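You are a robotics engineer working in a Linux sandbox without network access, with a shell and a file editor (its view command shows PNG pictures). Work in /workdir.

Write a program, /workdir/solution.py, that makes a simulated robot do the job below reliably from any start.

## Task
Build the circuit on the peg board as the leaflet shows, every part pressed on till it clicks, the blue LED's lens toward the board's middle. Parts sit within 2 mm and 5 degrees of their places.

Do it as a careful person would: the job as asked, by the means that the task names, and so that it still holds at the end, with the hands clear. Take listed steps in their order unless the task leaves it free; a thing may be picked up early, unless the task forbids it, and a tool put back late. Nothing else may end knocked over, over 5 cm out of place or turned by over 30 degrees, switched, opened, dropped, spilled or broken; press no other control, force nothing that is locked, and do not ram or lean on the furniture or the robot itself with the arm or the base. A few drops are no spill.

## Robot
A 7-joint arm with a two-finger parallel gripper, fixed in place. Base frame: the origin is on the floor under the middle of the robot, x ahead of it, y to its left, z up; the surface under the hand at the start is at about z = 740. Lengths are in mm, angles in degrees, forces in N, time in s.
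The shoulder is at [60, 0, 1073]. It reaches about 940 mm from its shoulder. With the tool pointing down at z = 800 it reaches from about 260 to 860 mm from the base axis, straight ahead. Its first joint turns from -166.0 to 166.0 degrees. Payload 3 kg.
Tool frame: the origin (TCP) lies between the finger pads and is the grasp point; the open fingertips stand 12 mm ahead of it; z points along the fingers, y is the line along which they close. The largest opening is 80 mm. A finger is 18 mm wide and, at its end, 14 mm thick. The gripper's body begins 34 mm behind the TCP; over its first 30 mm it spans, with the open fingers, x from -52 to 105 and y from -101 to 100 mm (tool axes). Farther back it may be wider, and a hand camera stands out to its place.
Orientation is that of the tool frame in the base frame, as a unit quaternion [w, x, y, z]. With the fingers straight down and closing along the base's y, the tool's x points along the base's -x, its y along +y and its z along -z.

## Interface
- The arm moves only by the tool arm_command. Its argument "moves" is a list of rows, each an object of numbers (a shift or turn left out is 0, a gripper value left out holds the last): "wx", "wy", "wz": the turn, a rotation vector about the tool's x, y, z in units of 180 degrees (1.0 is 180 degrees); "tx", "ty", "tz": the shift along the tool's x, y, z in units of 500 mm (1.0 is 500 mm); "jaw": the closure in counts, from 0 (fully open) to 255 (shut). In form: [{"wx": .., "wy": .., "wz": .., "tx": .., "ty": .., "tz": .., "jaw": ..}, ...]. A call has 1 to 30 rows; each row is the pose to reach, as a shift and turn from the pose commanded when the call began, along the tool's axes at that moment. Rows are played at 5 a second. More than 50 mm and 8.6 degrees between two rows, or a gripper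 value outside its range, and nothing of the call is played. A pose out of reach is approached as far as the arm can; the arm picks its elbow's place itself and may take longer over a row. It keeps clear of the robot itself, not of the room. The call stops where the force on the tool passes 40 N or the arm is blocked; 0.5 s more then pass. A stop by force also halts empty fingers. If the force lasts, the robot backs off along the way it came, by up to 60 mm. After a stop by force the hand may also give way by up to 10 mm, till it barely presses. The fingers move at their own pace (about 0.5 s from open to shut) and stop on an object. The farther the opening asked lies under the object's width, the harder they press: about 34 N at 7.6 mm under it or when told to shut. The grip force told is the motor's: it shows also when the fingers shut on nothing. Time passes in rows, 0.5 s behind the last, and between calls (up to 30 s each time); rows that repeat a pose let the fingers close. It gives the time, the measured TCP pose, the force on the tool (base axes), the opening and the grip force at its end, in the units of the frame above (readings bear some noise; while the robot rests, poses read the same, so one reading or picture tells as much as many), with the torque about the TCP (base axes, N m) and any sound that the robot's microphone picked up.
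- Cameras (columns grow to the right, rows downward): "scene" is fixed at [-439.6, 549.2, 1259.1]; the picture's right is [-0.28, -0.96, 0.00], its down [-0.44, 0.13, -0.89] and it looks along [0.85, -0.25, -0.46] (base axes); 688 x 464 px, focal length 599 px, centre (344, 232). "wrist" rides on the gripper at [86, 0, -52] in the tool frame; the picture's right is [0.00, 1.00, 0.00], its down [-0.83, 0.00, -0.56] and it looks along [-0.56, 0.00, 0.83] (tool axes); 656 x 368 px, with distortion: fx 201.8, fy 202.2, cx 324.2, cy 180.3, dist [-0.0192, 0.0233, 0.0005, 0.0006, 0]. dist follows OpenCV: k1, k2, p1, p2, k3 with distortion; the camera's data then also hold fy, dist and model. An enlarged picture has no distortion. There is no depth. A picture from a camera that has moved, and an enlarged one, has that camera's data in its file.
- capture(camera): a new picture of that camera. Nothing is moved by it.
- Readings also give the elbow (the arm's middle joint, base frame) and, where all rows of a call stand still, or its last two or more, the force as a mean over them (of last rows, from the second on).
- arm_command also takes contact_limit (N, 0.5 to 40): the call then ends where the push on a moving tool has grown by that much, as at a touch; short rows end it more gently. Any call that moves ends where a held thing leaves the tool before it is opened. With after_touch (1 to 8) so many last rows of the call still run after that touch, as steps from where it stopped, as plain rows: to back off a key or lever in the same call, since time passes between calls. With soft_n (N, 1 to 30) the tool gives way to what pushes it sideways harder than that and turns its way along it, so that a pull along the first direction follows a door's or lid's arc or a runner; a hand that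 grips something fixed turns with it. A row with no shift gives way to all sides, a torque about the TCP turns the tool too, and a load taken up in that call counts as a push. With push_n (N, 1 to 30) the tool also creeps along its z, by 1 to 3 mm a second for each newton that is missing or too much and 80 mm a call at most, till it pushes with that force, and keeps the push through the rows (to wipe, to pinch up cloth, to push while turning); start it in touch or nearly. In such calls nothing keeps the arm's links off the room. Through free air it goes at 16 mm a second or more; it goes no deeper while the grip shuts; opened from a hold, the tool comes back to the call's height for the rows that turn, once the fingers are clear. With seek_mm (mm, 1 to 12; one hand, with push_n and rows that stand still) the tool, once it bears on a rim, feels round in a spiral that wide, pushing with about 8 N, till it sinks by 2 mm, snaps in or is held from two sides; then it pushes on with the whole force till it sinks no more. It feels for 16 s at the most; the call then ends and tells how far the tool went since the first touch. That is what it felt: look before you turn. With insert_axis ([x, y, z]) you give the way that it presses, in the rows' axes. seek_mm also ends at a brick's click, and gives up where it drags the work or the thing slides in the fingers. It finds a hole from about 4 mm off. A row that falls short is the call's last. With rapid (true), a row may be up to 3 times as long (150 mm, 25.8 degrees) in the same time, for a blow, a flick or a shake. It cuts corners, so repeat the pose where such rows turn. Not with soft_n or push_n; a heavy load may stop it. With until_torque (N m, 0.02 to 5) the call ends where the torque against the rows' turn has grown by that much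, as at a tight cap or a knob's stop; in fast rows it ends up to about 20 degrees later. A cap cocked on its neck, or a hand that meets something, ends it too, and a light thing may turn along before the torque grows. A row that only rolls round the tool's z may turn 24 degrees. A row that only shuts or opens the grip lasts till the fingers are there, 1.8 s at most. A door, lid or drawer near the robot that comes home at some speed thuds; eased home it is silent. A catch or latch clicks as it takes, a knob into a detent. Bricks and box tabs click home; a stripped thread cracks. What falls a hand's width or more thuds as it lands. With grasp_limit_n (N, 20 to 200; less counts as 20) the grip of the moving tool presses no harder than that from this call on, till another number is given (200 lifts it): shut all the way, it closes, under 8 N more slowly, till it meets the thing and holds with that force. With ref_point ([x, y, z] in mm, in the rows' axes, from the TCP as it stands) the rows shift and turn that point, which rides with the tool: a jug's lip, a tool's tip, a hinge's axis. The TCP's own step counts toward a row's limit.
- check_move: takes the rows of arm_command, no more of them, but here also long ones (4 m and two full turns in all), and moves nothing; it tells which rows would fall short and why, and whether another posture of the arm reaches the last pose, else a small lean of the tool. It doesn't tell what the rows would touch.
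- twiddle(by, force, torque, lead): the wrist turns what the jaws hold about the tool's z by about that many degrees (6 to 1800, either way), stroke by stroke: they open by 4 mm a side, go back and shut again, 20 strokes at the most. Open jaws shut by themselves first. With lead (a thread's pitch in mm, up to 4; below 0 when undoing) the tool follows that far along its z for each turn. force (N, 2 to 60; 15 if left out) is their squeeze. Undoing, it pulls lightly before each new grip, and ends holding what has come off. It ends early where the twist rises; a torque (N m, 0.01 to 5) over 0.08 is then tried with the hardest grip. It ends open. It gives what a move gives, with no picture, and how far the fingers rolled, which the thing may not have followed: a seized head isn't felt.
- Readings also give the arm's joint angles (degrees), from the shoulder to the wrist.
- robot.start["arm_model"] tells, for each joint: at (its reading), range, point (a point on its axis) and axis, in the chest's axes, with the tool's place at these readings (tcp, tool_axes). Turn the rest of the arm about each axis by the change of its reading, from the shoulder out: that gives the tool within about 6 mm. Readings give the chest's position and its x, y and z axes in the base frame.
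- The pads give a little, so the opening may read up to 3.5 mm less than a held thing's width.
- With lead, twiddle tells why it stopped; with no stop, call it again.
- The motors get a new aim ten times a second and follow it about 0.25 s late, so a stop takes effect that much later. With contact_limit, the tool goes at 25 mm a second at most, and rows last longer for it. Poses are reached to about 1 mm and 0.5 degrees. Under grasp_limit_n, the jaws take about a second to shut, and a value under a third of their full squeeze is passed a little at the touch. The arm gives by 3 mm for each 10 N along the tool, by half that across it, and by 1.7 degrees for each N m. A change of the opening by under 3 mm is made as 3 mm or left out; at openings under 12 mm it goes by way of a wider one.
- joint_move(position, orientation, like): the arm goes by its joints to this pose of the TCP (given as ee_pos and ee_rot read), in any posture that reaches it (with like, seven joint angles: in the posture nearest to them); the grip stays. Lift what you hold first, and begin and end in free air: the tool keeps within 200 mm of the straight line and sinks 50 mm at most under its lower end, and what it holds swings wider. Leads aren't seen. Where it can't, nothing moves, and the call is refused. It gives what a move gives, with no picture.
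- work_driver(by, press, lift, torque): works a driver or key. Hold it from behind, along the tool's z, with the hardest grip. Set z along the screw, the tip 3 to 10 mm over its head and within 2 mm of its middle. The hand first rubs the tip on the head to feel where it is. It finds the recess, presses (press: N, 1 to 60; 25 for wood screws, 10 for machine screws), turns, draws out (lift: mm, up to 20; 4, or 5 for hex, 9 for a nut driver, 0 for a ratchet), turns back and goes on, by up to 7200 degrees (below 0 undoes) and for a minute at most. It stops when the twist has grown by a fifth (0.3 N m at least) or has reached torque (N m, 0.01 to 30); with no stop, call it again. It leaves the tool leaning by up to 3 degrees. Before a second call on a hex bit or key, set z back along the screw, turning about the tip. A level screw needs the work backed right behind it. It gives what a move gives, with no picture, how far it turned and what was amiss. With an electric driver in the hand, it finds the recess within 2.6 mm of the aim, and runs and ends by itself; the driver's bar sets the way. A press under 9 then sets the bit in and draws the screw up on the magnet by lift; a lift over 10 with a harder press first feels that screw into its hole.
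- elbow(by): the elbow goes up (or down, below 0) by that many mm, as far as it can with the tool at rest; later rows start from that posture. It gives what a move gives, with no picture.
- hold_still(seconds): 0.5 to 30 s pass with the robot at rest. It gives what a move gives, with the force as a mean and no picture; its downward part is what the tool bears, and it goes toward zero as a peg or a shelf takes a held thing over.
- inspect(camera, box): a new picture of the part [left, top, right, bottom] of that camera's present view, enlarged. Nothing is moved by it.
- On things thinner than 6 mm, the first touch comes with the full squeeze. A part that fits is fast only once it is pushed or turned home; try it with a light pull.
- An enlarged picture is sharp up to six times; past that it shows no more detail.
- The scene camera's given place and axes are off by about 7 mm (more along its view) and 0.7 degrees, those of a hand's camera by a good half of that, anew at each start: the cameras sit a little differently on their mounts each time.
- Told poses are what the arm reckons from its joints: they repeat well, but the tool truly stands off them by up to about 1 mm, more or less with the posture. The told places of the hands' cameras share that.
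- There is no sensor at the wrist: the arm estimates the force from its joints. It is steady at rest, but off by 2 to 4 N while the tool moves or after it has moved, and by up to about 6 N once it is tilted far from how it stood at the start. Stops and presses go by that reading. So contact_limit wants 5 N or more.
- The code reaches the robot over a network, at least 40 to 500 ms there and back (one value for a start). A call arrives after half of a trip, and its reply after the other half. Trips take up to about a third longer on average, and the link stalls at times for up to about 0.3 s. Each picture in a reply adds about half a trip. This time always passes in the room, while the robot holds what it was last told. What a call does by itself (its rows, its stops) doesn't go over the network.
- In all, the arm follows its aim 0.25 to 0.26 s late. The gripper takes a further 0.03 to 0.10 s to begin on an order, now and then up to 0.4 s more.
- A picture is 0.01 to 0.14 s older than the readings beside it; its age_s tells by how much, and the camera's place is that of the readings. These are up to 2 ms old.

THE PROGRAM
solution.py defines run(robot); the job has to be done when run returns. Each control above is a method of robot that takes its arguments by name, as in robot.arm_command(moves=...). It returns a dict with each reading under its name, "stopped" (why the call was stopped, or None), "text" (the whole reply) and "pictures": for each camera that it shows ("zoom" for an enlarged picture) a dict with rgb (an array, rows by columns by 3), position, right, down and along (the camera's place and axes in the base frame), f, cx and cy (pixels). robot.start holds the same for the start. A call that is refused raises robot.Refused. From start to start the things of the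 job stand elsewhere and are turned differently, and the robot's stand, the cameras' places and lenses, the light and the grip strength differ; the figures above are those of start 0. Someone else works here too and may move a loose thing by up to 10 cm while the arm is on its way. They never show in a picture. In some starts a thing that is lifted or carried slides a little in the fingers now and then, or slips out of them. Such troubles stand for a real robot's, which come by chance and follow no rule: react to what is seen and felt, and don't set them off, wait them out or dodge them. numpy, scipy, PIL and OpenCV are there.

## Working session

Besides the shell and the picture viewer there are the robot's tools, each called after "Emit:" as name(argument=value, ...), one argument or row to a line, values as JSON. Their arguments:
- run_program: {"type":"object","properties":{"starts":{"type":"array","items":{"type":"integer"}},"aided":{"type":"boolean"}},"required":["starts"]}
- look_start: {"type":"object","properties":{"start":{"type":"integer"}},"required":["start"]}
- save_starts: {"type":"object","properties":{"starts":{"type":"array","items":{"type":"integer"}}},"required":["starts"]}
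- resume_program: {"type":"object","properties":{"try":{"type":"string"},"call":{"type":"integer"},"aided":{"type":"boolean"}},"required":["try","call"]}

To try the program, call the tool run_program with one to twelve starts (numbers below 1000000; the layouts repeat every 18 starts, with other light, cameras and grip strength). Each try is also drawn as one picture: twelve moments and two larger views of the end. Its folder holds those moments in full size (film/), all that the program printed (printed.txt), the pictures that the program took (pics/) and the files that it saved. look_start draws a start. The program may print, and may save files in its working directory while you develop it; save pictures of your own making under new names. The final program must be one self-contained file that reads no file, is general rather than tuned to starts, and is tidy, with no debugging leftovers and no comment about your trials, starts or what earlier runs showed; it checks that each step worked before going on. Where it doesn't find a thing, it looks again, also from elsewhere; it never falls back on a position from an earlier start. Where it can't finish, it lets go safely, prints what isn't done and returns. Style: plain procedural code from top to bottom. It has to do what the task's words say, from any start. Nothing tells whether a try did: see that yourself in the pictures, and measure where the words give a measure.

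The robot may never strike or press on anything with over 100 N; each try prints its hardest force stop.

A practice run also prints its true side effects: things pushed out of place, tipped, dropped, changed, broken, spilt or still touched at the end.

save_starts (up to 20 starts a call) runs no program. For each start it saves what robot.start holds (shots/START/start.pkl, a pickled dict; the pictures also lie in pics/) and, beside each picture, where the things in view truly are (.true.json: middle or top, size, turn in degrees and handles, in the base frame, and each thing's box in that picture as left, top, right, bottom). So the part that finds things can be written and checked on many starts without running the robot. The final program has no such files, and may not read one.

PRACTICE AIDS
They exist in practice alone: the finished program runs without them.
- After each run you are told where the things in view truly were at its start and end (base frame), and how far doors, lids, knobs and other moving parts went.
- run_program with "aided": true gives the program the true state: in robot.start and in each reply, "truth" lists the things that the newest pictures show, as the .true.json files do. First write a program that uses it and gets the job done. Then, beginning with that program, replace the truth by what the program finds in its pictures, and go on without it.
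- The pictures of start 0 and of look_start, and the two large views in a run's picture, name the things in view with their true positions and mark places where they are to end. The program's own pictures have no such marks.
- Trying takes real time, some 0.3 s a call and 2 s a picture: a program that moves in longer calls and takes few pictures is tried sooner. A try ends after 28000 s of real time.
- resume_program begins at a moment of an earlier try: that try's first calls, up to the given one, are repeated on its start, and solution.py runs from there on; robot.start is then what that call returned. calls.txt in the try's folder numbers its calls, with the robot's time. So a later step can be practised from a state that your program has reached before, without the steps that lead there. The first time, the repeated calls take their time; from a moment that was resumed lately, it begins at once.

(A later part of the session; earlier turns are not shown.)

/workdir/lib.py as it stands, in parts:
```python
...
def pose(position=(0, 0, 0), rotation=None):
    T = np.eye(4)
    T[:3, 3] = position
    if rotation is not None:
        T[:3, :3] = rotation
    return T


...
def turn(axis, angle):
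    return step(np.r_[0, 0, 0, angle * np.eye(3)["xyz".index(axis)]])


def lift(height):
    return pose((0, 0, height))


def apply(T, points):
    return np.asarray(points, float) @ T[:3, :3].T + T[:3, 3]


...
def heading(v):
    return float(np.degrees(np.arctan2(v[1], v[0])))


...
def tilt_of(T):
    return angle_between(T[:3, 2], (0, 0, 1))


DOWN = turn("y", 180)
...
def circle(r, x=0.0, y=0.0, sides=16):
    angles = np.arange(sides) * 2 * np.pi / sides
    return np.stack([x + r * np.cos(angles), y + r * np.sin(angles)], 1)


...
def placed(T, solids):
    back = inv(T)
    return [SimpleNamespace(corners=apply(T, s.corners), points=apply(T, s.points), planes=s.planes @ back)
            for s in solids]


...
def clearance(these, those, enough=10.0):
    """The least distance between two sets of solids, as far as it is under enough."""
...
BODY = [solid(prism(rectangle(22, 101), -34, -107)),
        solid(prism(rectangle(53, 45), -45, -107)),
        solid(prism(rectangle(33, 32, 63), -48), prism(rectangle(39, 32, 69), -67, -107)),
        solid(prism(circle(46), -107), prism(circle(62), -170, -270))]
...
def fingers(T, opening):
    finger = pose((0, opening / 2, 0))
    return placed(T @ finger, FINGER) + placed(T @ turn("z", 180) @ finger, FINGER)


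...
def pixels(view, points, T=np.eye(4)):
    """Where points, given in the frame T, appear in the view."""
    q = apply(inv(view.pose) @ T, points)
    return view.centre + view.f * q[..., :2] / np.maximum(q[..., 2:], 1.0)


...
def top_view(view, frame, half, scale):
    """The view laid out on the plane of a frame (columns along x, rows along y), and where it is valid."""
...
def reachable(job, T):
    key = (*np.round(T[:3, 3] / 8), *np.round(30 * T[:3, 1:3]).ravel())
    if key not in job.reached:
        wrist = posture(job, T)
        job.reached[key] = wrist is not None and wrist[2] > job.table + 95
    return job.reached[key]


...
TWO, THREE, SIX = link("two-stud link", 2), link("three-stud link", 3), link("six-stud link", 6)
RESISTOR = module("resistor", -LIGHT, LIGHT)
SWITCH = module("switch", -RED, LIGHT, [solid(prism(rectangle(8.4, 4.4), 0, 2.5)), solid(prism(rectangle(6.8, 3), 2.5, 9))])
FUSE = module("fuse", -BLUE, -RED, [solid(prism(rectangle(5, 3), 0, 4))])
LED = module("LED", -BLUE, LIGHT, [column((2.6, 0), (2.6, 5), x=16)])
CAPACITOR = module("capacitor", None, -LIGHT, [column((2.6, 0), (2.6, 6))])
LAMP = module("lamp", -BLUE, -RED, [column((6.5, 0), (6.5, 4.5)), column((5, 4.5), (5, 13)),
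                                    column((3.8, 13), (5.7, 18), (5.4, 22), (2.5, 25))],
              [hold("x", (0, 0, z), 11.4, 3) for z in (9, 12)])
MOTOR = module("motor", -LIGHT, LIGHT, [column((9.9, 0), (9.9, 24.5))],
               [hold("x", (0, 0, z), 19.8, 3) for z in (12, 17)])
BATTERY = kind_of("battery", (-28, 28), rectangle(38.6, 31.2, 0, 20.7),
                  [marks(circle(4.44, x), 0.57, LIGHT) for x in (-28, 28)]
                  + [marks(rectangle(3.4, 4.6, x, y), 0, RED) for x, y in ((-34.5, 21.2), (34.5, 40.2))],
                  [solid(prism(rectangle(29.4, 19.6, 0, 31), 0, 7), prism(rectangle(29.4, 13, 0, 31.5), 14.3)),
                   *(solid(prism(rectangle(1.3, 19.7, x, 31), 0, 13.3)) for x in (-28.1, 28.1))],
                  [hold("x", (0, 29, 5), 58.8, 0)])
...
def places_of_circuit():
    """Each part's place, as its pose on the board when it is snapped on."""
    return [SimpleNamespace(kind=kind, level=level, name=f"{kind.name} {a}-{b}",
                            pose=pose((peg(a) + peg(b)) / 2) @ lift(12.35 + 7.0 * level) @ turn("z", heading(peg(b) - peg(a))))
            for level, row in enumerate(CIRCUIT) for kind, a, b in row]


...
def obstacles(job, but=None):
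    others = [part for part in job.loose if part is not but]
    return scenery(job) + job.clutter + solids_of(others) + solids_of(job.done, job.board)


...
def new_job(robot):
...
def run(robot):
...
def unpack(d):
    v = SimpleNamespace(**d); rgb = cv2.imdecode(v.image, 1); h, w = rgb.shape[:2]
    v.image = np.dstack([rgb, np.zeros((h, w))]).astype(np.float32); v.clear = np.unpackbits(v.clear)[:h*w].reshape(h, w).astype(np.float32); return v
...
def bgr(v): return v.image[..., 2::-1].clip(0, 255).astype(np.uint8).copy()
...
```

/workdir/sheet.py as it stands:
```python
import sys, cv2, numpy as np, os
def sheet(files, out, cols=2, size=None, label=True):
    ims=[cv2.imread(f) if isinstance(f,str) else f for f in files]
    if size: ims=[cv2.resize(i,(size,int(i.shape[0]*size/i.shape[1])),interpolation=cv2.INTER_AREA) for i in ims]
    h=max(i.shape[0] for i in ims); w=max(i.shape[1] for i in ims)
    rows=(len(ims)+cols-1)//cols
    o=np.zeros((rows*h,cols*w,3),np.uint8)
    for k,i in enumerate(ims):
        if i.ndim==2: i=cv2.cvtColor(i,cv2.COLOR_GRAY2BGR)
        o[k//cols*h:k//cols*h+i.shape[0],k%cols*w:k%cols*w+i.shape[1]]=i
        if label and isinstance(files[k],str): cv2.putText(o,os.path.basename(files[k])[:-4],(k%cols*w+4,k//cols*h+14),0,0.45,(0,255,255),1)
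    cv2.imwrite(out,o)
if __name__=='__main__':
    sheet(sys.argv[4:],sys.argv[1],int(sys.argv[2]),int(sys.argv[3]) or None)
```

View /workdir/runs/013_start0/film.png

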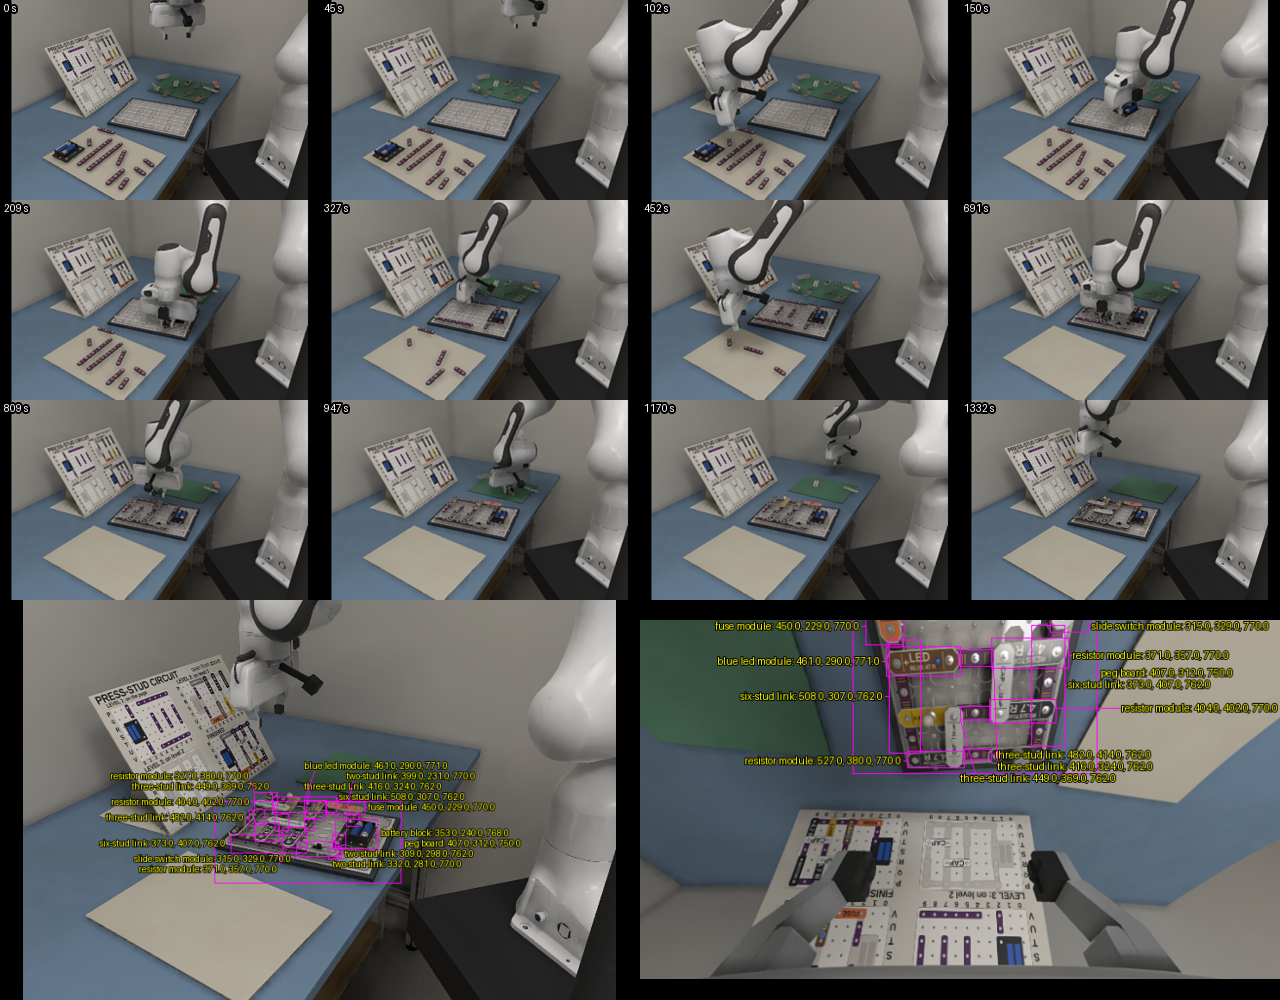

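```bash
cd /workdir && grep -v "  lifted\| close \|gripped" runs/013_start2/log.txt | cut -c1-150 | tail -n +2 | grep -n "battery" -A9 | cut -d- -f2- | head -70; echo; tail -8 runs/013_start2/log.txt | cut -c1-200
```

```text
R2 [192.64 743.03 754.34] [ 0. 29.  5.] 67.8
0.47  0.27 -0.01 -0.01 -0.   -0.25] [1]
143   closed 0.97 [ 0.12 -0.04 -0.01 -0.02  0.12] 1.0 [ 0.2  -0.11] [-0.25] [2]
153 board 0.99 [-0.04  0.39 -0.01  0.02 -0.02 -0.02] [4]
157   seat 1.0 [ 0.08 -0.03 -0.01 -0.01  0.04] 1.0 [ 0.17 -0.09] [-0.17] [5]
167 press  None [ 1.3   0.18 -4.1 ] [-0.2  -0.47 -0.37  0.06  0.18 -0.05]
176 press  None [  4.13  -1.33 -14.51] [-0.41 -0.2   2.33 -0.21 -0.19 -0.14]
R2 [426.53 481.56 767.39] [ 0. 29.  5.] 67.8
0.12 -0.33 -0.02 -0.01  0.    0.61] [6]
251 == direct two-stud link P2-Q2 [ 75.79 548.28 754.99] [ 0.   0.  -2.1] 22.0
256 hover two-stud link 0.97 [-0.29  0.36  0.01  0.   -0.01 -0.03] [7]
262   closed 0.85 [-2.59 -0.11 -0.01 -0.07  0.55] 0.98 [ 0.55 -2.09] [-0.58] [8]
272 board 0.87 [ 0.42  0.55 -0.51  0.03  0.04  0.  ] [10]
276   seat 0.83 [-2.59 -0.03 -0.01 -0.07  0.33] 0.98 [ 0.77 -2.17] [-0.28] [11]
287 press snap None [  3.22   6.5  -20.9 ] [ 0.7   0.09 -0.08  0.43  0.1   0.17]
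289   truth [0.26 0.33 0.02]
292 == direct two-stud link U2-V2 [123.35 513.05 754.86] [ 0.   0.  -2.1] 22.0
295 hover two-stud link 0.94 [-0.17  0.34  0.02  0.   -0.02  0.  ] [12]
-
R2', 'three-stud link R9-T9']
R2', 'three-stud link R9-T9']
R2', 'three-stud link R9-T9']
R2', 'three-stud link R9-T9']
R2', 'three-stud link R9-T9']

481   seat 0.94 [-0.95  0.07 -0.02 -0.18 -0.12] 0.96 [ 0.64 -1.1 ] [0.23] [37]
492 press snap None [  4.63   9.01 -25.64] [ 0.71  0.27 -0.1  -0.09  0.06 -0.13]
494   truth [-0.63 -0.16 -0.34]
502 == no plan ['battery T2-R2', 'three-stud link R9-T9']
557 == no plan ['battery T2-R2', 'three-stud link R9-T9']
610 == no plan ['battery T2-R2', 'three-stud link R9-T9']
652 == no plan ['battery T2-R2', 'three-stud link R9-T9']
706 == no plan ['battery T2-R2', 'three-stud link R9-T9']
```

```bash
cd /workdir && grep -v "  lifted\| close \|gripped\|closed\|hover" runs/013_start4/log.txt | cut -c1-150 | tail -n +20 | head -60
```

```text
343   seat 0.87 [-1.57  0.2  -0.01 -0.15 -0.09] 1.0 [ 1.8  -2.21] [-0.16] [20]
354 press snap None [  4.03   1.12 -18.69] [ 3.85 -1.06 -0.43  0.08  0.31 -0.32]
356   truth [-1.35  0.13  0.53]
360 == direct two-stud link U2-V2 [147.99 537.5  754.71] [ 0.   0.  -2.1] 22.0
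387 board 0.96 [ 0.16 -0.08  0.18 -0.04  0.01  0.05] [24]
392   seat 0.89 [-1.91  0.16 -0.01 -0.15 -0.  ] 0.98 [ 0.71 -1.68] [-0.03] [25]
404 press snap None [ -2.8    3.06 -24.71] [ 1.42 -1.01 -0.18  0.21  0.26 -0.1 ]
405   truth [-0.74 -0.07  0.22]
408 == direct six-stud link P4-P9 [173.48 633.71 754.78] [ 0.   0.  -2.1] 22.0
430 board 0.92 [ 0.64 -0.58  0.13 -0.04  0.05  0.15] [29]
435   seat 0.99 [-0.57  0.22 -0.02 -0.2  -0.11] 0.99 [-0.19 -0.47] [-0.13] [30]
446 press  None [  0.31   5.74 -20.79] [-2.04 -1.45  0.13  0.29  0.09 -0.2 ]
451   seat 0.98 [-0.    0.01 -0.02 -0.16 -0.07] 0.99 [ 0.38 -0.44] [-0.03] [31]
458 press  None [ -0.16   8.88 -20.29] [-2.62 -1.13  0.48  0.18 -0.02 -0.26]
463   seat 0.99 [ 0.04 -0.02 -0.01 -0.06  0.02] 0.99 [ 0.38 -0.36] [0.13] [32]
472 press  None [  1.97   6.07 -20.28] [-1.16 -1.32  0.54  0.29 -0.12 -0.19]
477   seat 1.0 [ 0.   -0.01 -0.01 -0.05 -0.01] 0.99 [ 0.35 -0.35] [0.14] [33]
486 press  None [  1.47   7.88 -21.98] [-1.89 -1.09 -0.83  0.29 -0.17 -0.25]
491   seat 0.65 [ 0.3   0.03 -0.02 -0.09 -0.11] 1.0 [ 0.37 -0.44] [-0.57] [34]
501 press  None [  4.28   6.58 -20.02] [ 0.11 -1.36  0.44  0.05  0.11 -0.2 ]
506 landing [302.55 316.76 748.67] tilt 0 lean 0
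511 set down True None 12.1 [0.3 0.5 1.8]
547 == direct six-stud link P4-P9 [203.97 664.15 754.69] [ 0.   0.  -2.1] 22.0
569 board 0.91 [ 0.16 -0.43  0.21 -0.01  0.07  0.14] [38]
574   seat 0.99 [-0.27  0.23 -0.02 -0.17 -0.08] 1.0 [ 0.26 -0.6 ] [0.04] [39]
583 press  None [  0.2   5.1 -20.2] [-1.45 -1.5   0.23  0.37  0.07 -0.38]
588   seat 0.99 [-0.02 -0.03 -0.02 -0.13 -0.05] 0.99 [ 0.46 -0.52] [0.09] [40]
595 press  None [  0.8    5.07 -18.49] [-1.79 -1.47  0.69  0.37 -0.06 -0.58]
600   seat 1.0 [-0.02  0.01 -0.02 -0.07 -0.03] 0.99 [ 0.51 -0.53] [0.21] [41]
611 press  None [  5.17   5.31 -19.17] [-0.57 -1.88  1.04 -0.05  0.05 -0.1 ]
617   seat 1.0 [ 0.06 -0.01 -0.02 -0.17 -0.07] 0.98 [ 0.57 -0.59] [0.03] [42]
624 press  None [ -1.83   5.86 -18.52] [-2.49 -1.24  1.38 -0.05 -0.11 -0.17]
630   seat 0.99 [-0.03  0.05 -0.01 -0.05  0.03] 0.98 [ 0.52 -0.55] [0.27] [43]
641 press  None [  3.27   6.77 -18.77] [ 0.29 -1.86  0.94  0.06 -0.21 -0.14]
646 landing [210.07 669.7  754.67] tilt 0 lean 0
653 set down True None 12.1 [1.1 1.1 2.7]
689 == direct six-stud link P4-P9 [209.82 670.14 754.62] [ 0.   0.  -2.1] 22.0
713 board 0.91 [ 0.17 -0.52 -0.03 -0.01  0.04  0.18] [47]
718   seat 0.41 [-0.94 -0.41 -0.   -0.   -0.21] 0.49 [-0.28 -1.99] [-0.28] [48]
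720 landing [210.07 669.7  754.67] tilt 0 lean 0
725 set down True None 12.2 [ 1.1 -0.9  0.7]
758 == direct six-stud link P4-P9 [208.54 668.54 754.31] [ 0.   0.  -2.1] 22.0
783 board 0.98 [ 0.3  -0.22  0.02 -0.02 -0.02  0.18] [52]
788   seat 0.97 [-0.36  0.2  -0.03 -0.18 -0.08] 0.98 [ 0.12 -0.59] [-0.05] [53]
798 press  None [ -2.42  -5.54 -20.  ] [ 0.96  2.07  0.7  -0.12 -0.24 -0.49]
803   seat 0.98 [-0.07  0.04 -0.01 -0.04 -0.12] 0.99 [ 0.5  -0.57] [0.32] [54]
813 press  None [ -1.72  -6.92 -18.  ] [ 0.53  2.1   0.86 -0.02 -0.33 -0.1 ]
819   seat 0.95 [ 0.   -0.02 -0.01  0.01  0.01] 0.95 [ 0.59 -0.57] [0.43] [55]
829 press  None [ -0.    -6.74 -20.1 ] [ 2.27  2.24  0.72 -0.12 -0.27 -0.19]
834   seat 0.97 [-0.   -0.01 -0.01 -0.    0.  ] 0.95 [ 0.58 -0.56] [0.41] [56]
844 press  None [ -2.91  -7.99 -20.1 ] [ 0.18  1.58  0.71 -0.17 -0.38 -0.08]
849   seat 0.98 [-0.02  0.   -0.01 -0.01  0.  ] 0.99 [ 0.55 -0.56] [0.38] [57]
859 press  None [  1.73  -7.47 -18.29] [ 2.44  1.85  0.95 -0.12 -0.28 -0.23]
865 landing [210.07 669.7  754.67] tilt 0 lean 0
871 set down True None 12.1 [0.8 0.3 1.1]
905 == direct six-stud link P4-P9 [209.56 670.45 754.64] [ 0.   0.  -2.1] 22.0
930 board 0.9 [ 0.28 -0.44  0.01 -0.02  0.06  0.18] [61]
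935   seat 0.52 [-0.44  0.19 -0.01  0.   -0.11] 0.99 [ 0.14 -1.32] [-0.36] [62]
945 press  None [  2.07   7.98 -20.48] [-1.16 -1.8   0.56  0.01 -0.07 -0.06]
950   seat 0.99 [-0.01 -0.01  0.    0.06 -0.01] 0.99 [ 0.04 -0.02] [0.14] [63]
```

```bash
cd /workdir && for s in 0 5; do grep "== \|  closed\|  lifted\|hover" runs/013_start$s/log.txt | cut -c1-110 | sed -n '5,40p'; done
```

```text
207 == direct two-stud link P2-Q2 [147.37 409.55 754.22] [ 0.   0.  -2.1] 22.0
210 hover two-stud link 0.94 [ 0.05  0.03  0.01  0.    0.01 -0.11] [6]
222   closed 1.0 [-1.52  0.02 -0.02 -0.18 -0.03] 0.98 [-0.5  -0.75] [-0.55] [7]
228   lifted 0.98 [-1.58  0.01 -0.01 -0.15 -0.06] 0.94 [-0.47 -0.78] [-0.48] [8]
259 == direct two-stud link U2-V2 [ 86.03 495.6  754.  ] [ 0.   0.  -2.1] 22.0
262 hover two-stud link 0.95 [-0.1  -0.05  0.01  0.   -0.01  0.01] [11]
273   closed 0.96 [ 0.04 -0.07 -0.01 -0.07 -0.18] 0.96 [ 2.25 -1.57] [0.48] [12]
279   lifted 0.96 [ 0.02 -0.07 -0.01 -0.08 -0.07] 0.93 [ 2.36 -1.65] [0.54] [13]
311 == direct six-stud link P4-P9 [217.12 529.49 754.  ] [ 0.   0.  -2.1] 22.0
315 hover six-stud link 0.97 [ 0.1  -0.19  0.01  0.   -0.01  0.05] [16]
323   closed 0.63 [-0.59 -0.03 -0.03 -0.16  0.08] 0.93 [ 0.01 -0.92] [-0.01] [17]
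330   lifted 0.63 [-0.61 -0.08 -0.03 -0.18  0.11] 0.94 [ 0.01 -0.92] [-0.01] [18]
356 == direct six-stud link V4-V9 [250.05 557.62 754.26] [ 0.   0.  -2.1] 22.0
360 hover six-stud link 0.96 [-0.14  0.08 -0.01 -0.    0.01  0.01] [21]
370   closed 0.94 [ 0.3  -0.04  0.01  0.06 -0.08] 0.97 [0.15 0.21] [-0.02] [22]
376   lifted 0.96 [ 0.31 -0.03  0.01  0.06 -0.02] 0.98 [0.18 0.19] [0.] [23]
401 == direct three-stud link R5-T5 [195.03 484.56 754.05] [ 0.   0.  -2.1] 22.0
404 hover three-stud link 1.0 [ 0.1   0.02  0.    0.   -0.01 -0.03] [26]
416   closed 0.95 [-0.36 -0.11 -0.01 -0.07  0.18] 0.95 [ 0.59 -0.71] [0.3] [27]
421   lifted 0.95 [-0.35 -0.1  -0.01 -0.07  0.13] 0.95 [ 0.32 -0.51] [0.19] [28]
451 == direct three-stud link R7-T7 [118.02 513.56 754.03] [ 0.   0.  -2.1] 22.0
457 hover three-stud link 0.99 [-0.26  0.09  0.01  0.   -0.01 -0.02] [31]
466   closed 0.92 [-1.07 -0.12 -0.02 -0.19  0.5 ] 0.95 [ 0.18 -1.09] [-0.36] [32]
472   lifted 0.91 [-1.08 -0.13 -0.02 -0.2   0.41] 0.96 [ 0.57 -1.37] [-0.18] [33]
501 == transfer three-stud link R9-T9 [356.27 514.2  754.12] tilt 3 [1. 0. 0.] [ 0.   0.  -2.1] 79.2 cost 3.6 
509 hover three-stud link 0.99 [ 0.13  0.34 -0.01 -0.    0.    0.04] [36]
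517   closed 1.0 [-0.02 -0.1   0.02 -0.02 -0.19] 1.0 [-0.37  0.28] [-0.86] [37]
522   lifted 1.0 [-0.06 -0.11  0.02 -0.02 -0.21] 1.0 [-0.46  0.34] [-0.85] [38]
539 == direct three-stud link R9-T9 [236.76 503.53 754.05] [ 0.   0.  -2.1] 22.0
543 hover three-stud link 1.0 [-0.13  0.1   0.    0.    0.01 -0.04] [39]
556   closed 0.96 [-0.4  -0.07 -0.   -0.03  0.11] 0.96 [-0.1  -0.23] [0.1] [40]
562   lifted 0.96 [-0.4  -0.08 -0.   -0.03  0.16] 0.96 [-0.08 -0.25] [0.09] [41]
657 == direct two-stud link Q2-R2 [304.6  575.04 754.24] [ 0.   0.  -2.1] 22.0
660 hover two-stud link 1.0 [-0.59  0.02  0.    0.   -0.    0.  ] [48]
671   closed 0.87 [-2.16  0.02 -0.01 -0.07 -0.3 ] 0.98 [ 0.52 -1.86] [-0.06] [49]
677   lifted 0.89 [-2.14  0.02 -0.01 -0.08 -0.28] 0.94 [ 0.16 -1.64] [-0.43] [50]
195 == direct two-stud link P2-Q2 [192.63 472.45 753.59] [ 0.   0.  -2.1] 22.0
198 hover two-stud link 0.85 [ 0.09  0.05 -0.    0.   -0.01  0.09] [6]
208   closed 0.98 [-0.64  0.17 -0.01 -0.11 -0.23] 0.98 [ 2.   -1.54] [0.3] [7]
213   lifted 1.0 [-0.58  0.16 -0.01 -0.13 -0.22] 0.98 [ 1.8 -1.4] [0.2] [8]
264 == direct two-stud link U2-V2 [285.88 562.92 753.82] [ 0.   0.  -2.1] 22.0
267 hover two-stud link 0.87 [-0.49  0.18 -0.   -0.    0.01 -0.22] [14]
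277   closed 0.98 [ 0.17  0.11 -0.01 -0.06 -0.03] 1.0 [ 1.86 -1.  ] [0.14] [15]
281   lifted 1.0 [ 0.2   0.11 -0.01 -0.07  0.02] 1.0 [ 2.11 -1.13] [0.25] [16]
312 == direct six-stud link P4-P9 [195.91 545.74 753.55] [ 0.   0.  -2.1] 22.0
315 hover six-stud link 0.97 [ 0.05  0.54  0.03  0.    0.01 -0.11] [20]
326   closed 0.92 [-0.62  0.17 -0.02 -0.15 -0.1 ] 0.94 [ 0.1  -0.74] [0.17] [21]
331   lifted 0.94 [-0.63  0.17 -0.02 -0.17 -0.1 ] 0.95 [ 0.08 -0.74] [0.13] [22]
386 == direct six-stud link V4-V9 [229.98 571.91 753.54] [ 0.   0.  -2.1] 22.0
391 hover six-stud link 0.91 [-0.37 -0.08  0.02  0.    0.02 -0.16] [27]
401   closed 0.95 [-0.21  0.21 -0.02 -0.15 -0.04] 0.97 [ 0.19 -0.46] [-0.01] [28]
406   lifted 0.95 [-0.22  0.24 -0.02 -0.16 -0.09] 0.98 [ 0.19 -0.47] [-0.02] [29]
434 == direct three-stud link R5-T5 [306.73 423.39 748.11] [ 0.   0.  -2.1] 22.0
437 hover three-stud link 0.99 [ 0.59 -0.2  -0.    0.   -0.01  0.04] [32]
446   closed 0.94 [ 0.25  0.1   0.    0.08 -0.21] 0.94 [ 1.32 -0.63] [0.51] [33]
450   lifted 0.94 [ 0.25  0.1   0.    0.07 -0.22] 0.95 [ 1.56 -0.78] [0.6] [34]
475 == direct three-stud link R7-T7 [130.06 560.77 753.46] [ 0.   0.  -2.1] 22.0
481 hover three-stud link 0.92 [-0.32  0.19 -0.   -0.    0.    0.03] [37]
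490   closed 0.9 [-0.89  0.18 -0.01 -0.15 -0.22] 0.94 [ 1.27 -1.33] [0.49] [38]
493   lifted 0.9 [-0.89  0.18 -0.01 -0.16 -0.17] 0.95 [ 0.53 -0.89] [0.24] [39]
517 == direct three-stud link R9-T9 [ 96.03 534.69 753.3 ] [ 0.   0.  -2.1] 17.5
520 hover three-stud link 0.89 [-0.02  0.14 -0.01 -0.    0.    0.05] [42]
530   closed 0.94 [-0.71  0.14 -0.02 -0.24  0.  ] 0.95 [ 1.28 -1.32] [0.01] [43]
535   lifted 0.94 [-0.75  0.16 -0.02 -0.23  0.  ] 0.95 [ 1.35 -1.36] [0.04] [44]
573 == direct two-stud link Q2-R2 [ 82.37 485.06 753.76] [ 0.   0.  -2.1] 22.0
577 hover two-stud link 0.93 [ 0.12 -0.17  0.01 -0.    0.02  0.28] [48]
587   closed 0.86 [-1.59  0.21 -0.01 -0.16 -0.06] 1.0 [ 1.57 -1.77] [-0.12] [49]
592   lifted 0.86 [-1.55  0.19 -0.01 -0.17 -0.04] 1.0 [ 1.42 -1.63] [-0.24] [50]
646 == direct switch P2-P4 [644.99  93.97 753.43] [ 0.   0.  -2.1] 31.2
650 hover switch 1.0 [ 0.12  0.23  0.   -0.    0.   -0.  ] [56]
657   closed 0.89 [-0.31  0.11 -0.01  0.   -0.4 ] 0.9 [ 0.2  -0.35] [0.2] [57]
662   lifted 0.88 [-0.32  0.11 -0.01 -0.01 -0.38] 0.9 [ 0.19 -0.35] [0.13] [58]
```

```bash
cd /workdir && cat > rv.py <<'E'
from lib import *
import pickle, glob, sys
KINDS={k.name:k for k in (TWO,THREE,SIX,RESISTOR,SWITCH,FUSE,LED,CAPACITOR,LAMP,MOTOR,BATTERY)}
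def load(run,k):
    d=pickle.load(open(f'runs/{run}/v{k:03d}.pkl','rb')); return unpack(d['view']), d
def job_at(run,k):
    v,d=load(run,k); s=int(run.split('start')[1])%18
    start=pickle.load(open(f'shots/{s}/start.pkl','rb'))
    job=new_job(SimpleNamespace(start=start)); st=dict(d['state'])
    st['loose']=[SimpleNamespace(kind=KINDS[n],pose=T) for n,T in st['loose']]
    st['done']=[p for p in places_of_circuit() if p.name in st['done']]
    vars(job).update(st); job.aim=v.tool; job.shift=np.zeros(3)
    return job,v
def listing(run,a=1,b=999):
    for f in sorted(glob.glob(f'runs/{run}/v*.pkl'))[a-1:b]:
        d=pickle.load(open(f,'rb')); print(f[-7:-4],'n',d['n'],'t',round(d['time']),'f',round(d['view']['f']),d['view']['tool'][:3,3].round(),len(d['state']['loose']),len(d['state']['done']))
if __name__=='__main__': listing(sys.argv[1],int(sys.argv[2]),int(sys.argv[3]))
E
python rv.py 013_start0 140 175 | awk '$3>=100 && $3<=104'; python rv.py 013_start2 7 26; grep -h "40 N\|the force on" runs/013_start[45]/log.txt | cut -c1-140; sed -n '700,704p' runs/013_start0/calls.txt
```

```text
156 n 100 t 997 f 496 [791. 171. 822.] 2 17
157 n 101 t 1009 f 389 [825.  35. 837.] 2 17
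158 n 101 t 1012 f 378 [822. -63. 833.] 2 17
159 n 101 t 1021 f 205 [ 385.  288. 1142.] 2 17
160 n 101 t 1024 f 205 [ 178.  457. 1071.] 2 17
161 n 101 t 1029 f 205 [ 529.   71. 1069.] 2 17
162 n 101 t 1034 f 435 [839.  33. 829.] 2 17
163 n 101 t 1036 f 406 [842. -45. 826.] 2 17
164 n 101 t 1046 f 205 [ 388.  288. 1147.] 2 17
165 n 101 t 1049 f 205 [ 179.  457. 1069.] 2 17
166 n 101 t 1053 f 205 [ 529.   71. 1070.] 2 17
167 n 101 t 1057 f 437 [840.  31. 833.] 2 17
168 n 101 t 1060 f 415 [841. -44. 831.] 2 17
169 n 101 t 1063 f 354 [837. -47. 834.] 2 17
170 n 101 t 1065 f 387 [830.  46. 872.] 2 17
171 n 101 t 1076 f 835 [799. -19. 783.] 2 17
172 n 102 t 1089 f 676 [799. -20. 755.] 2 17
173 n 103 t 1094 f 676 [799. -19. 821.] 2 17
174 n 104 t 1110 f 322 [815. -62. 836.] 2 17
175 n 104 t 1114 f 381 [827.  24. 837.] 2 17
007 n 0 t 26 f 266 [417. 500. 859.] 0 0
008 n 0 t 29 f 205 [ 326.  371. 1140.] 0 0
009 n 0 t 31 f 205 [ 120.  529. 1071.] 0 0
010 n 0 t 34 f 205 [ 543.  225. 1070.] 0 0
011 n 0 t 38 f 398 [622. 304. 868.] 0 0
012 n 0 t 40 f 402 [676. 171. 869.] 0 0
013 n 0 t 45 f 382 [800. 214. 861.] 4 0
014 n 0 t 47 f 385 [750. 342. 861.] 4 0
015 n 0 t 49 f 434 [687. 374. 832.] 6 0
016 n 0 t 51 f 434 [621. 468. 832.] 6 0
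017 n 0 t 53 f 434 [600. 454. 831.] 7 0
018 n 0 t 55 f 432 [667. 360. 832.] 7 0
019 n 0 t 57 f 464 [495. 285. 855.] 7 0
020 n 0 t 59 f 463 [553. 165. 855.] 7 0
021 n 0 t 62 f 432 [598. 145. 832.] 9 0
022 n 0 t 64 f 437 [616.  32. 832.] 9 0
023 n 0 t 68 f 381 [309. 604. 870.] 10 0
024 n 0 t 70 f 383 [169. 644. 870.] 10 0
025 n 0 t 74 f 384 [249. 692. 866.] 12 0
026 n 0 t 76 f 385 [109. 716. 867.] 12 0
250 set down True stopped in row 3: the force on the tool changed by as much as was asked; the commanded pose now lies on the row's line, as
245 press  stopped in row 6: the force on [ 0.51  0.72 -2.91] [-1.8   0.12 -2.03  0.5  -0.19 -0.23]
700 1182.7 s arm_command
701 1184.6 s arm_command
702 1187.4 s arm_command
703 1187.9 s inspect
704 1190.1 s arm_command
```

```bash
cd /workdir && python - <<'E'
from rv import *
from sheet import sheet
ims=[bgr(load('013_start0',k)[0]) for k in (161,158,170)]+[bgr(load('013_start2',k)[0]) for k in (9,23,24)]
sheet(ims,'view/a.jpg',2)
E
```

```text
(no output)
```

View /workdir/view/a.jpg

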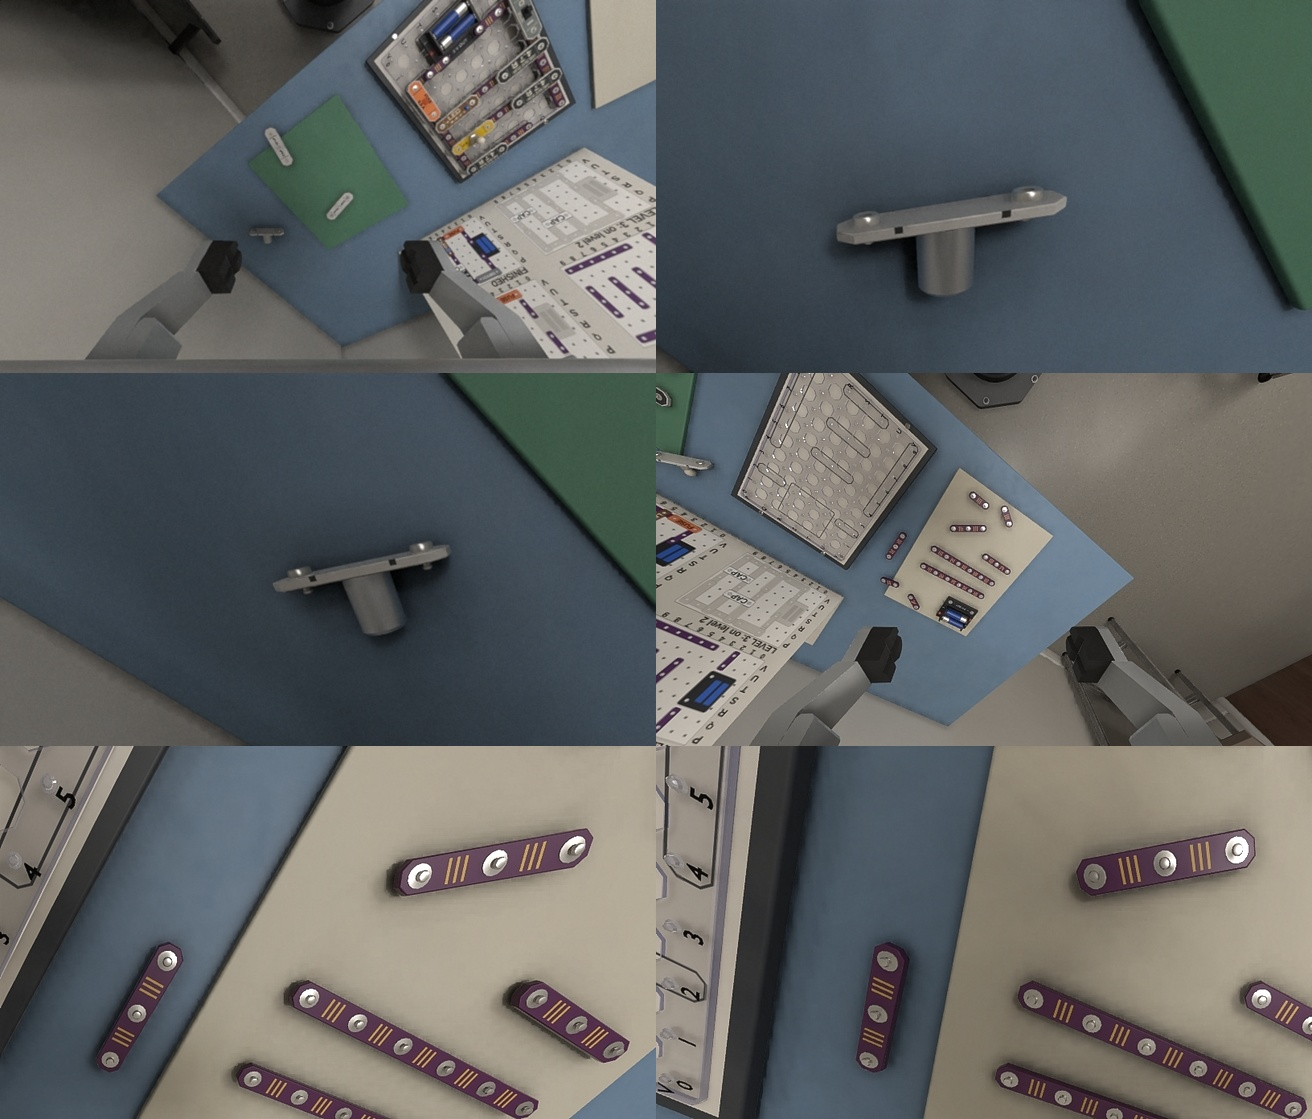

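```bash
cd /workdir && cat data.py | head -60; python - <<'E'
from rv import *
job,v=job_at('013_start2',120)
print([(p.kind.name,p.pose[:3,3].round()) for p in job.loose if p.kind is THREE], [c.corners.mean(0).round() for c in job.clutter])
part=[p for p in job.loose if p.kind is THREE][0]
print(tilt_of(part.pose), job.table, job.leaflet.corners.round())
hold=part.kind.holds[-1]; solids=obstacles(job,part)
for side in (90,-90):
  for depth in (8.9,10):
    T=part.pose@pose(hold.centre)@turn('z',heading(hold.axis)+side)@DOWN@lift(-depth)
    print(side,depth,[(k,round(clearance(fingers(T,79)+placed(T,BODY),[s]),1)) for k,s in enumerate(solids) if clearance(fingers(T,79)+placed(T,BODY),[s])<4], reachable(job,T))
E
```

```text
from lib import *
import pickle, glob, time, sys, json
from sheet import sheet
def wide(s):
    d=pickle.load(open(glob.glob(f'runs/0[01][09]_start{s}/wide.pkl')[0],'rb'))
    job=new_job(SimpleNamespace(start=pickle.load(open(f'shots/{s}/start.pkl','rb'))))
    job.board=d['board']; job.correction=d['correction']; job.table=job.board[2,3]-SHEET
    W=[unpack(v) for v in d['wide']]
    if s in (1,9,15):
        r=spot_board(W[0],pose(job.board[:3,3]),(300,300),.4)
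        job.board=max([fit(W,BOARD,r@turn('z',f),(14,10,6,3,2,1)) for f in (0,180)],key=lambda f:f[1])[0]
    return job,W,d
def setup(s):
    job,W,d=wide(s)
    job.plan=pose((*job.board[:2,3],job.table))@turn('z',azimuth(job,job.board[:3,3])-90)
    job.leaflet=find_leaflet(job,W); job.grounds=find_grounds(job,W)
    return job,W,d
def scans(s):
    d=pickle.load(open(sorted(glob.glob(f'runs/01[1-9]_start{s}/scan.pkl'))[-1],'rb'))
    job=new_job(SimpleNamespace(start=pickle.load(open(f'shots/{s}/start.pkl','rb'))))
    vars(job).update(d['state'])
    W=[unpack(v) for v in d['wide']]
    job.leaflet=find_leaflet(job,W); job.grounds=find_grounds(job,W)
    S=[(t,h,[unpack(v) for v in vs]) for t,h,vs in d['scans']]
    for v in W+[v for _,_,vs in S for v in vs]: mark_things(job,v)
    return job,W,S
def closeups():
    d=pickle.load(open('runs/005_start0/log.pkl','rb')); out={}
    for x in d[19:]:
        v=view_of(x['pic']); v.pose=v.told@step([1.842,2.18,1.394,-0.557,0.28,-0.109]); out.setdefault(x['tag'],[]).append(v)
    return out
[('three-stud link', array([302., 584., 749.]))] [array([291., 582., 751.]), array([767., 322., 751.]), array([590., 379., 751.])]
1.1310600440991485 741.0264757705202 [[ 746.  386.  748.]
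 [ 853.  491. 1008.]
 [ 559.  796. 1006.]
 [ 452.  692.  746.]
 [ 748.  388.  741.]
 [ 936.  571.  741.]
 [ 642.  876.  741.]
 [ 453.  693.  741.]]
90 8.9 [(0, np.float64(2.4)), (6, np.float64(-3.2))] True
90 10 [(0, np.float64(3.5)), (6, np.float64(-3.2))] True
-90 8.9 [(0, np.float64(2.4)), (6, np.float64(-3.2))] True
-90 10 [(0, np.float64(3.5)), (6, np.float64(-3.2))] True
```

```bash
cd /workdir && python - <<'E'
from rv import *
from sheet import sheet
ims=[]
for run in ('013_start2','013_start0','013_start5','013_start4'):
    k=8
    while not load(run,k)[1]['state'].get('clutter') and load(run,k)[1]['n']==0 and k<60: k+=1
    job,v=job_at(run,k)
    W=[load(run,j)[0] for j in range(1,12)]; W=[w for w in W if w.f<210 and w.tool[2,3]>1040][-3:]
    print(run,k,len(job.loose),[ (c.corners.mean(0)[:2].round(),np.ptp(c.corners,axis=0)[:2].round()) for c in job.clutter], round(job.table,2))
    for c in job.clutter:
        p=c.corners.mean(0)
        for w in W:
            im,valid=top_view(w,pose((p[0],p[1],job.table+5)),(50,50),2.0)
            im=(im[...,2::-1]*valid[...,None]).clip(0,255).astype(np.uint8).copy()
            cv2.polylines(im,[cv2.convexHull(((c.corners[:,:2]-p[:2]+50)*2).astype(np.int32))],True,(0,0,255))
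            ims.append(im)
sheet(ims,'view/a.jpg',6)
E
```

```text
013_start2 39 19 [(array([287., 579.]), array([54., 63.])), (array([766., 323.]), array([18., 16.])), (array([593., 379.]), array([24.,  6.]))] 741.03
013_start0 33 19 [(array([363., 503.]), array([40., 44.])), (array([621., 250.]), array([19., 15.]))] 740.22
013_start5 41 19 [(array([755., 378.]), array([163., 101.])), (array([365., 525.]), array([38., 39.])), (array([869., 364.]), array([24., 11.]))] 739.81
013_start4 33 20 [(array([265., 560.]), array([34., 38.]))] 740.82
```

View /workdir/view/a.jpg

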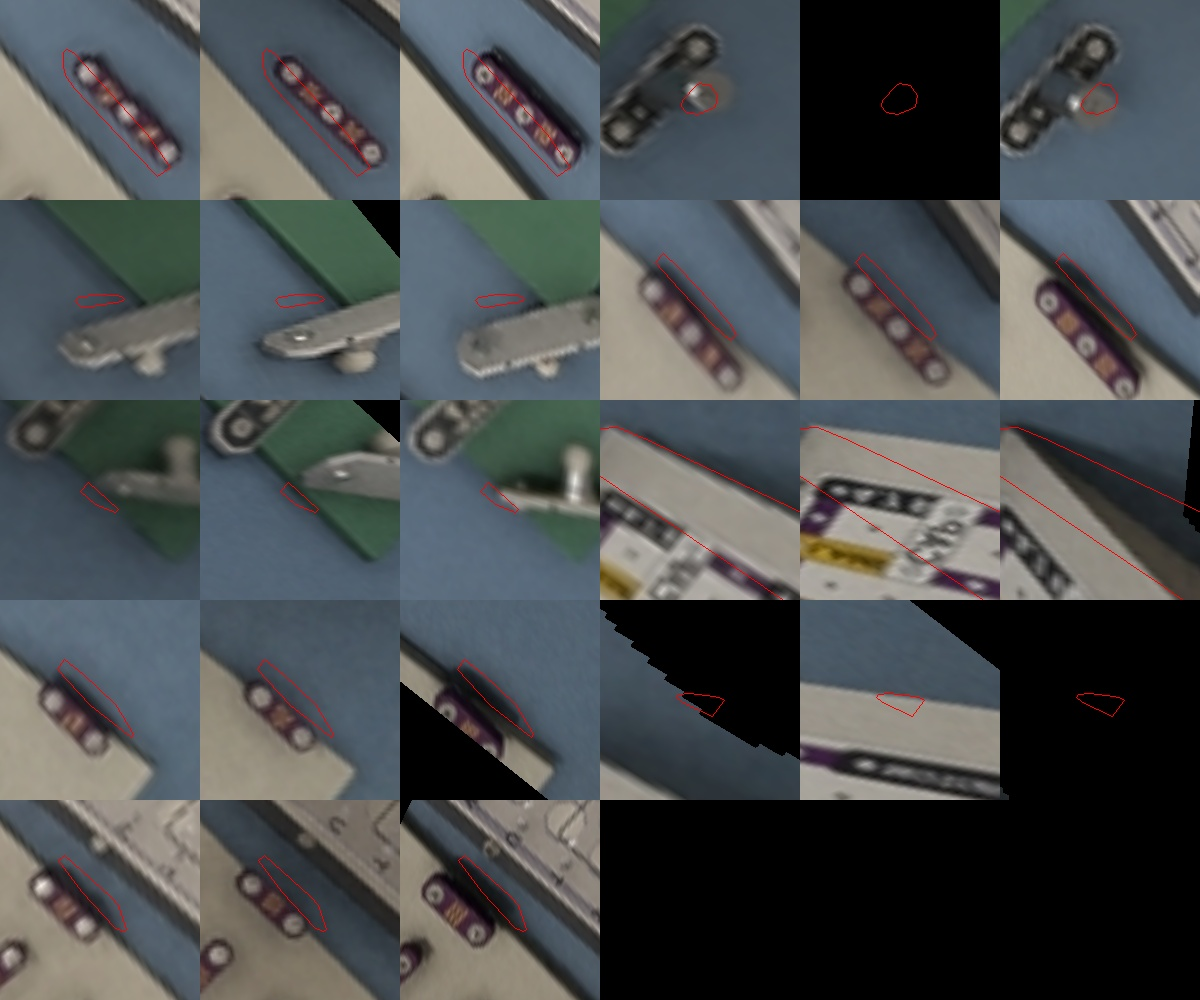

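```bash
cd /workdir && cat > t15.py <<'E'
from rv import *
from sheet import sheet
def wides(run):
    W=[]
    for j in range(1,14):
        w,d=load(run,j)
        if 'plan' in d['state'] and 'leaflet' not in d['state']: W.append(w); k=j
    return W,k
def draw(w,s,im,col):
    c=s.points[apply(inv(w.pose),s.points)[:,2]>10]
    for p in pixels(w,c):
        if np.abs(p).max()<2000: cv2.circle(im,tuple(int(x) for x in p),1,col,-1)
if __name__=='__main__':
    ims=[]
    for run in sys.argv[1:]:
        W,k=wides(run); job,_=job_at(run,k+1)
        for w in W:
            im=bgr(w); draw(w,job.leaflet,im,(0,0,255))
            for g in job.grounds: draw(w,g.solid,im,(0,255,255))
            ims.append(im)
    sheet(ims,'view/a.jpg',3,480)
E
python t15.py 013_start5 012_start5 013_start2 013_start4
```

```text
(no output)
```

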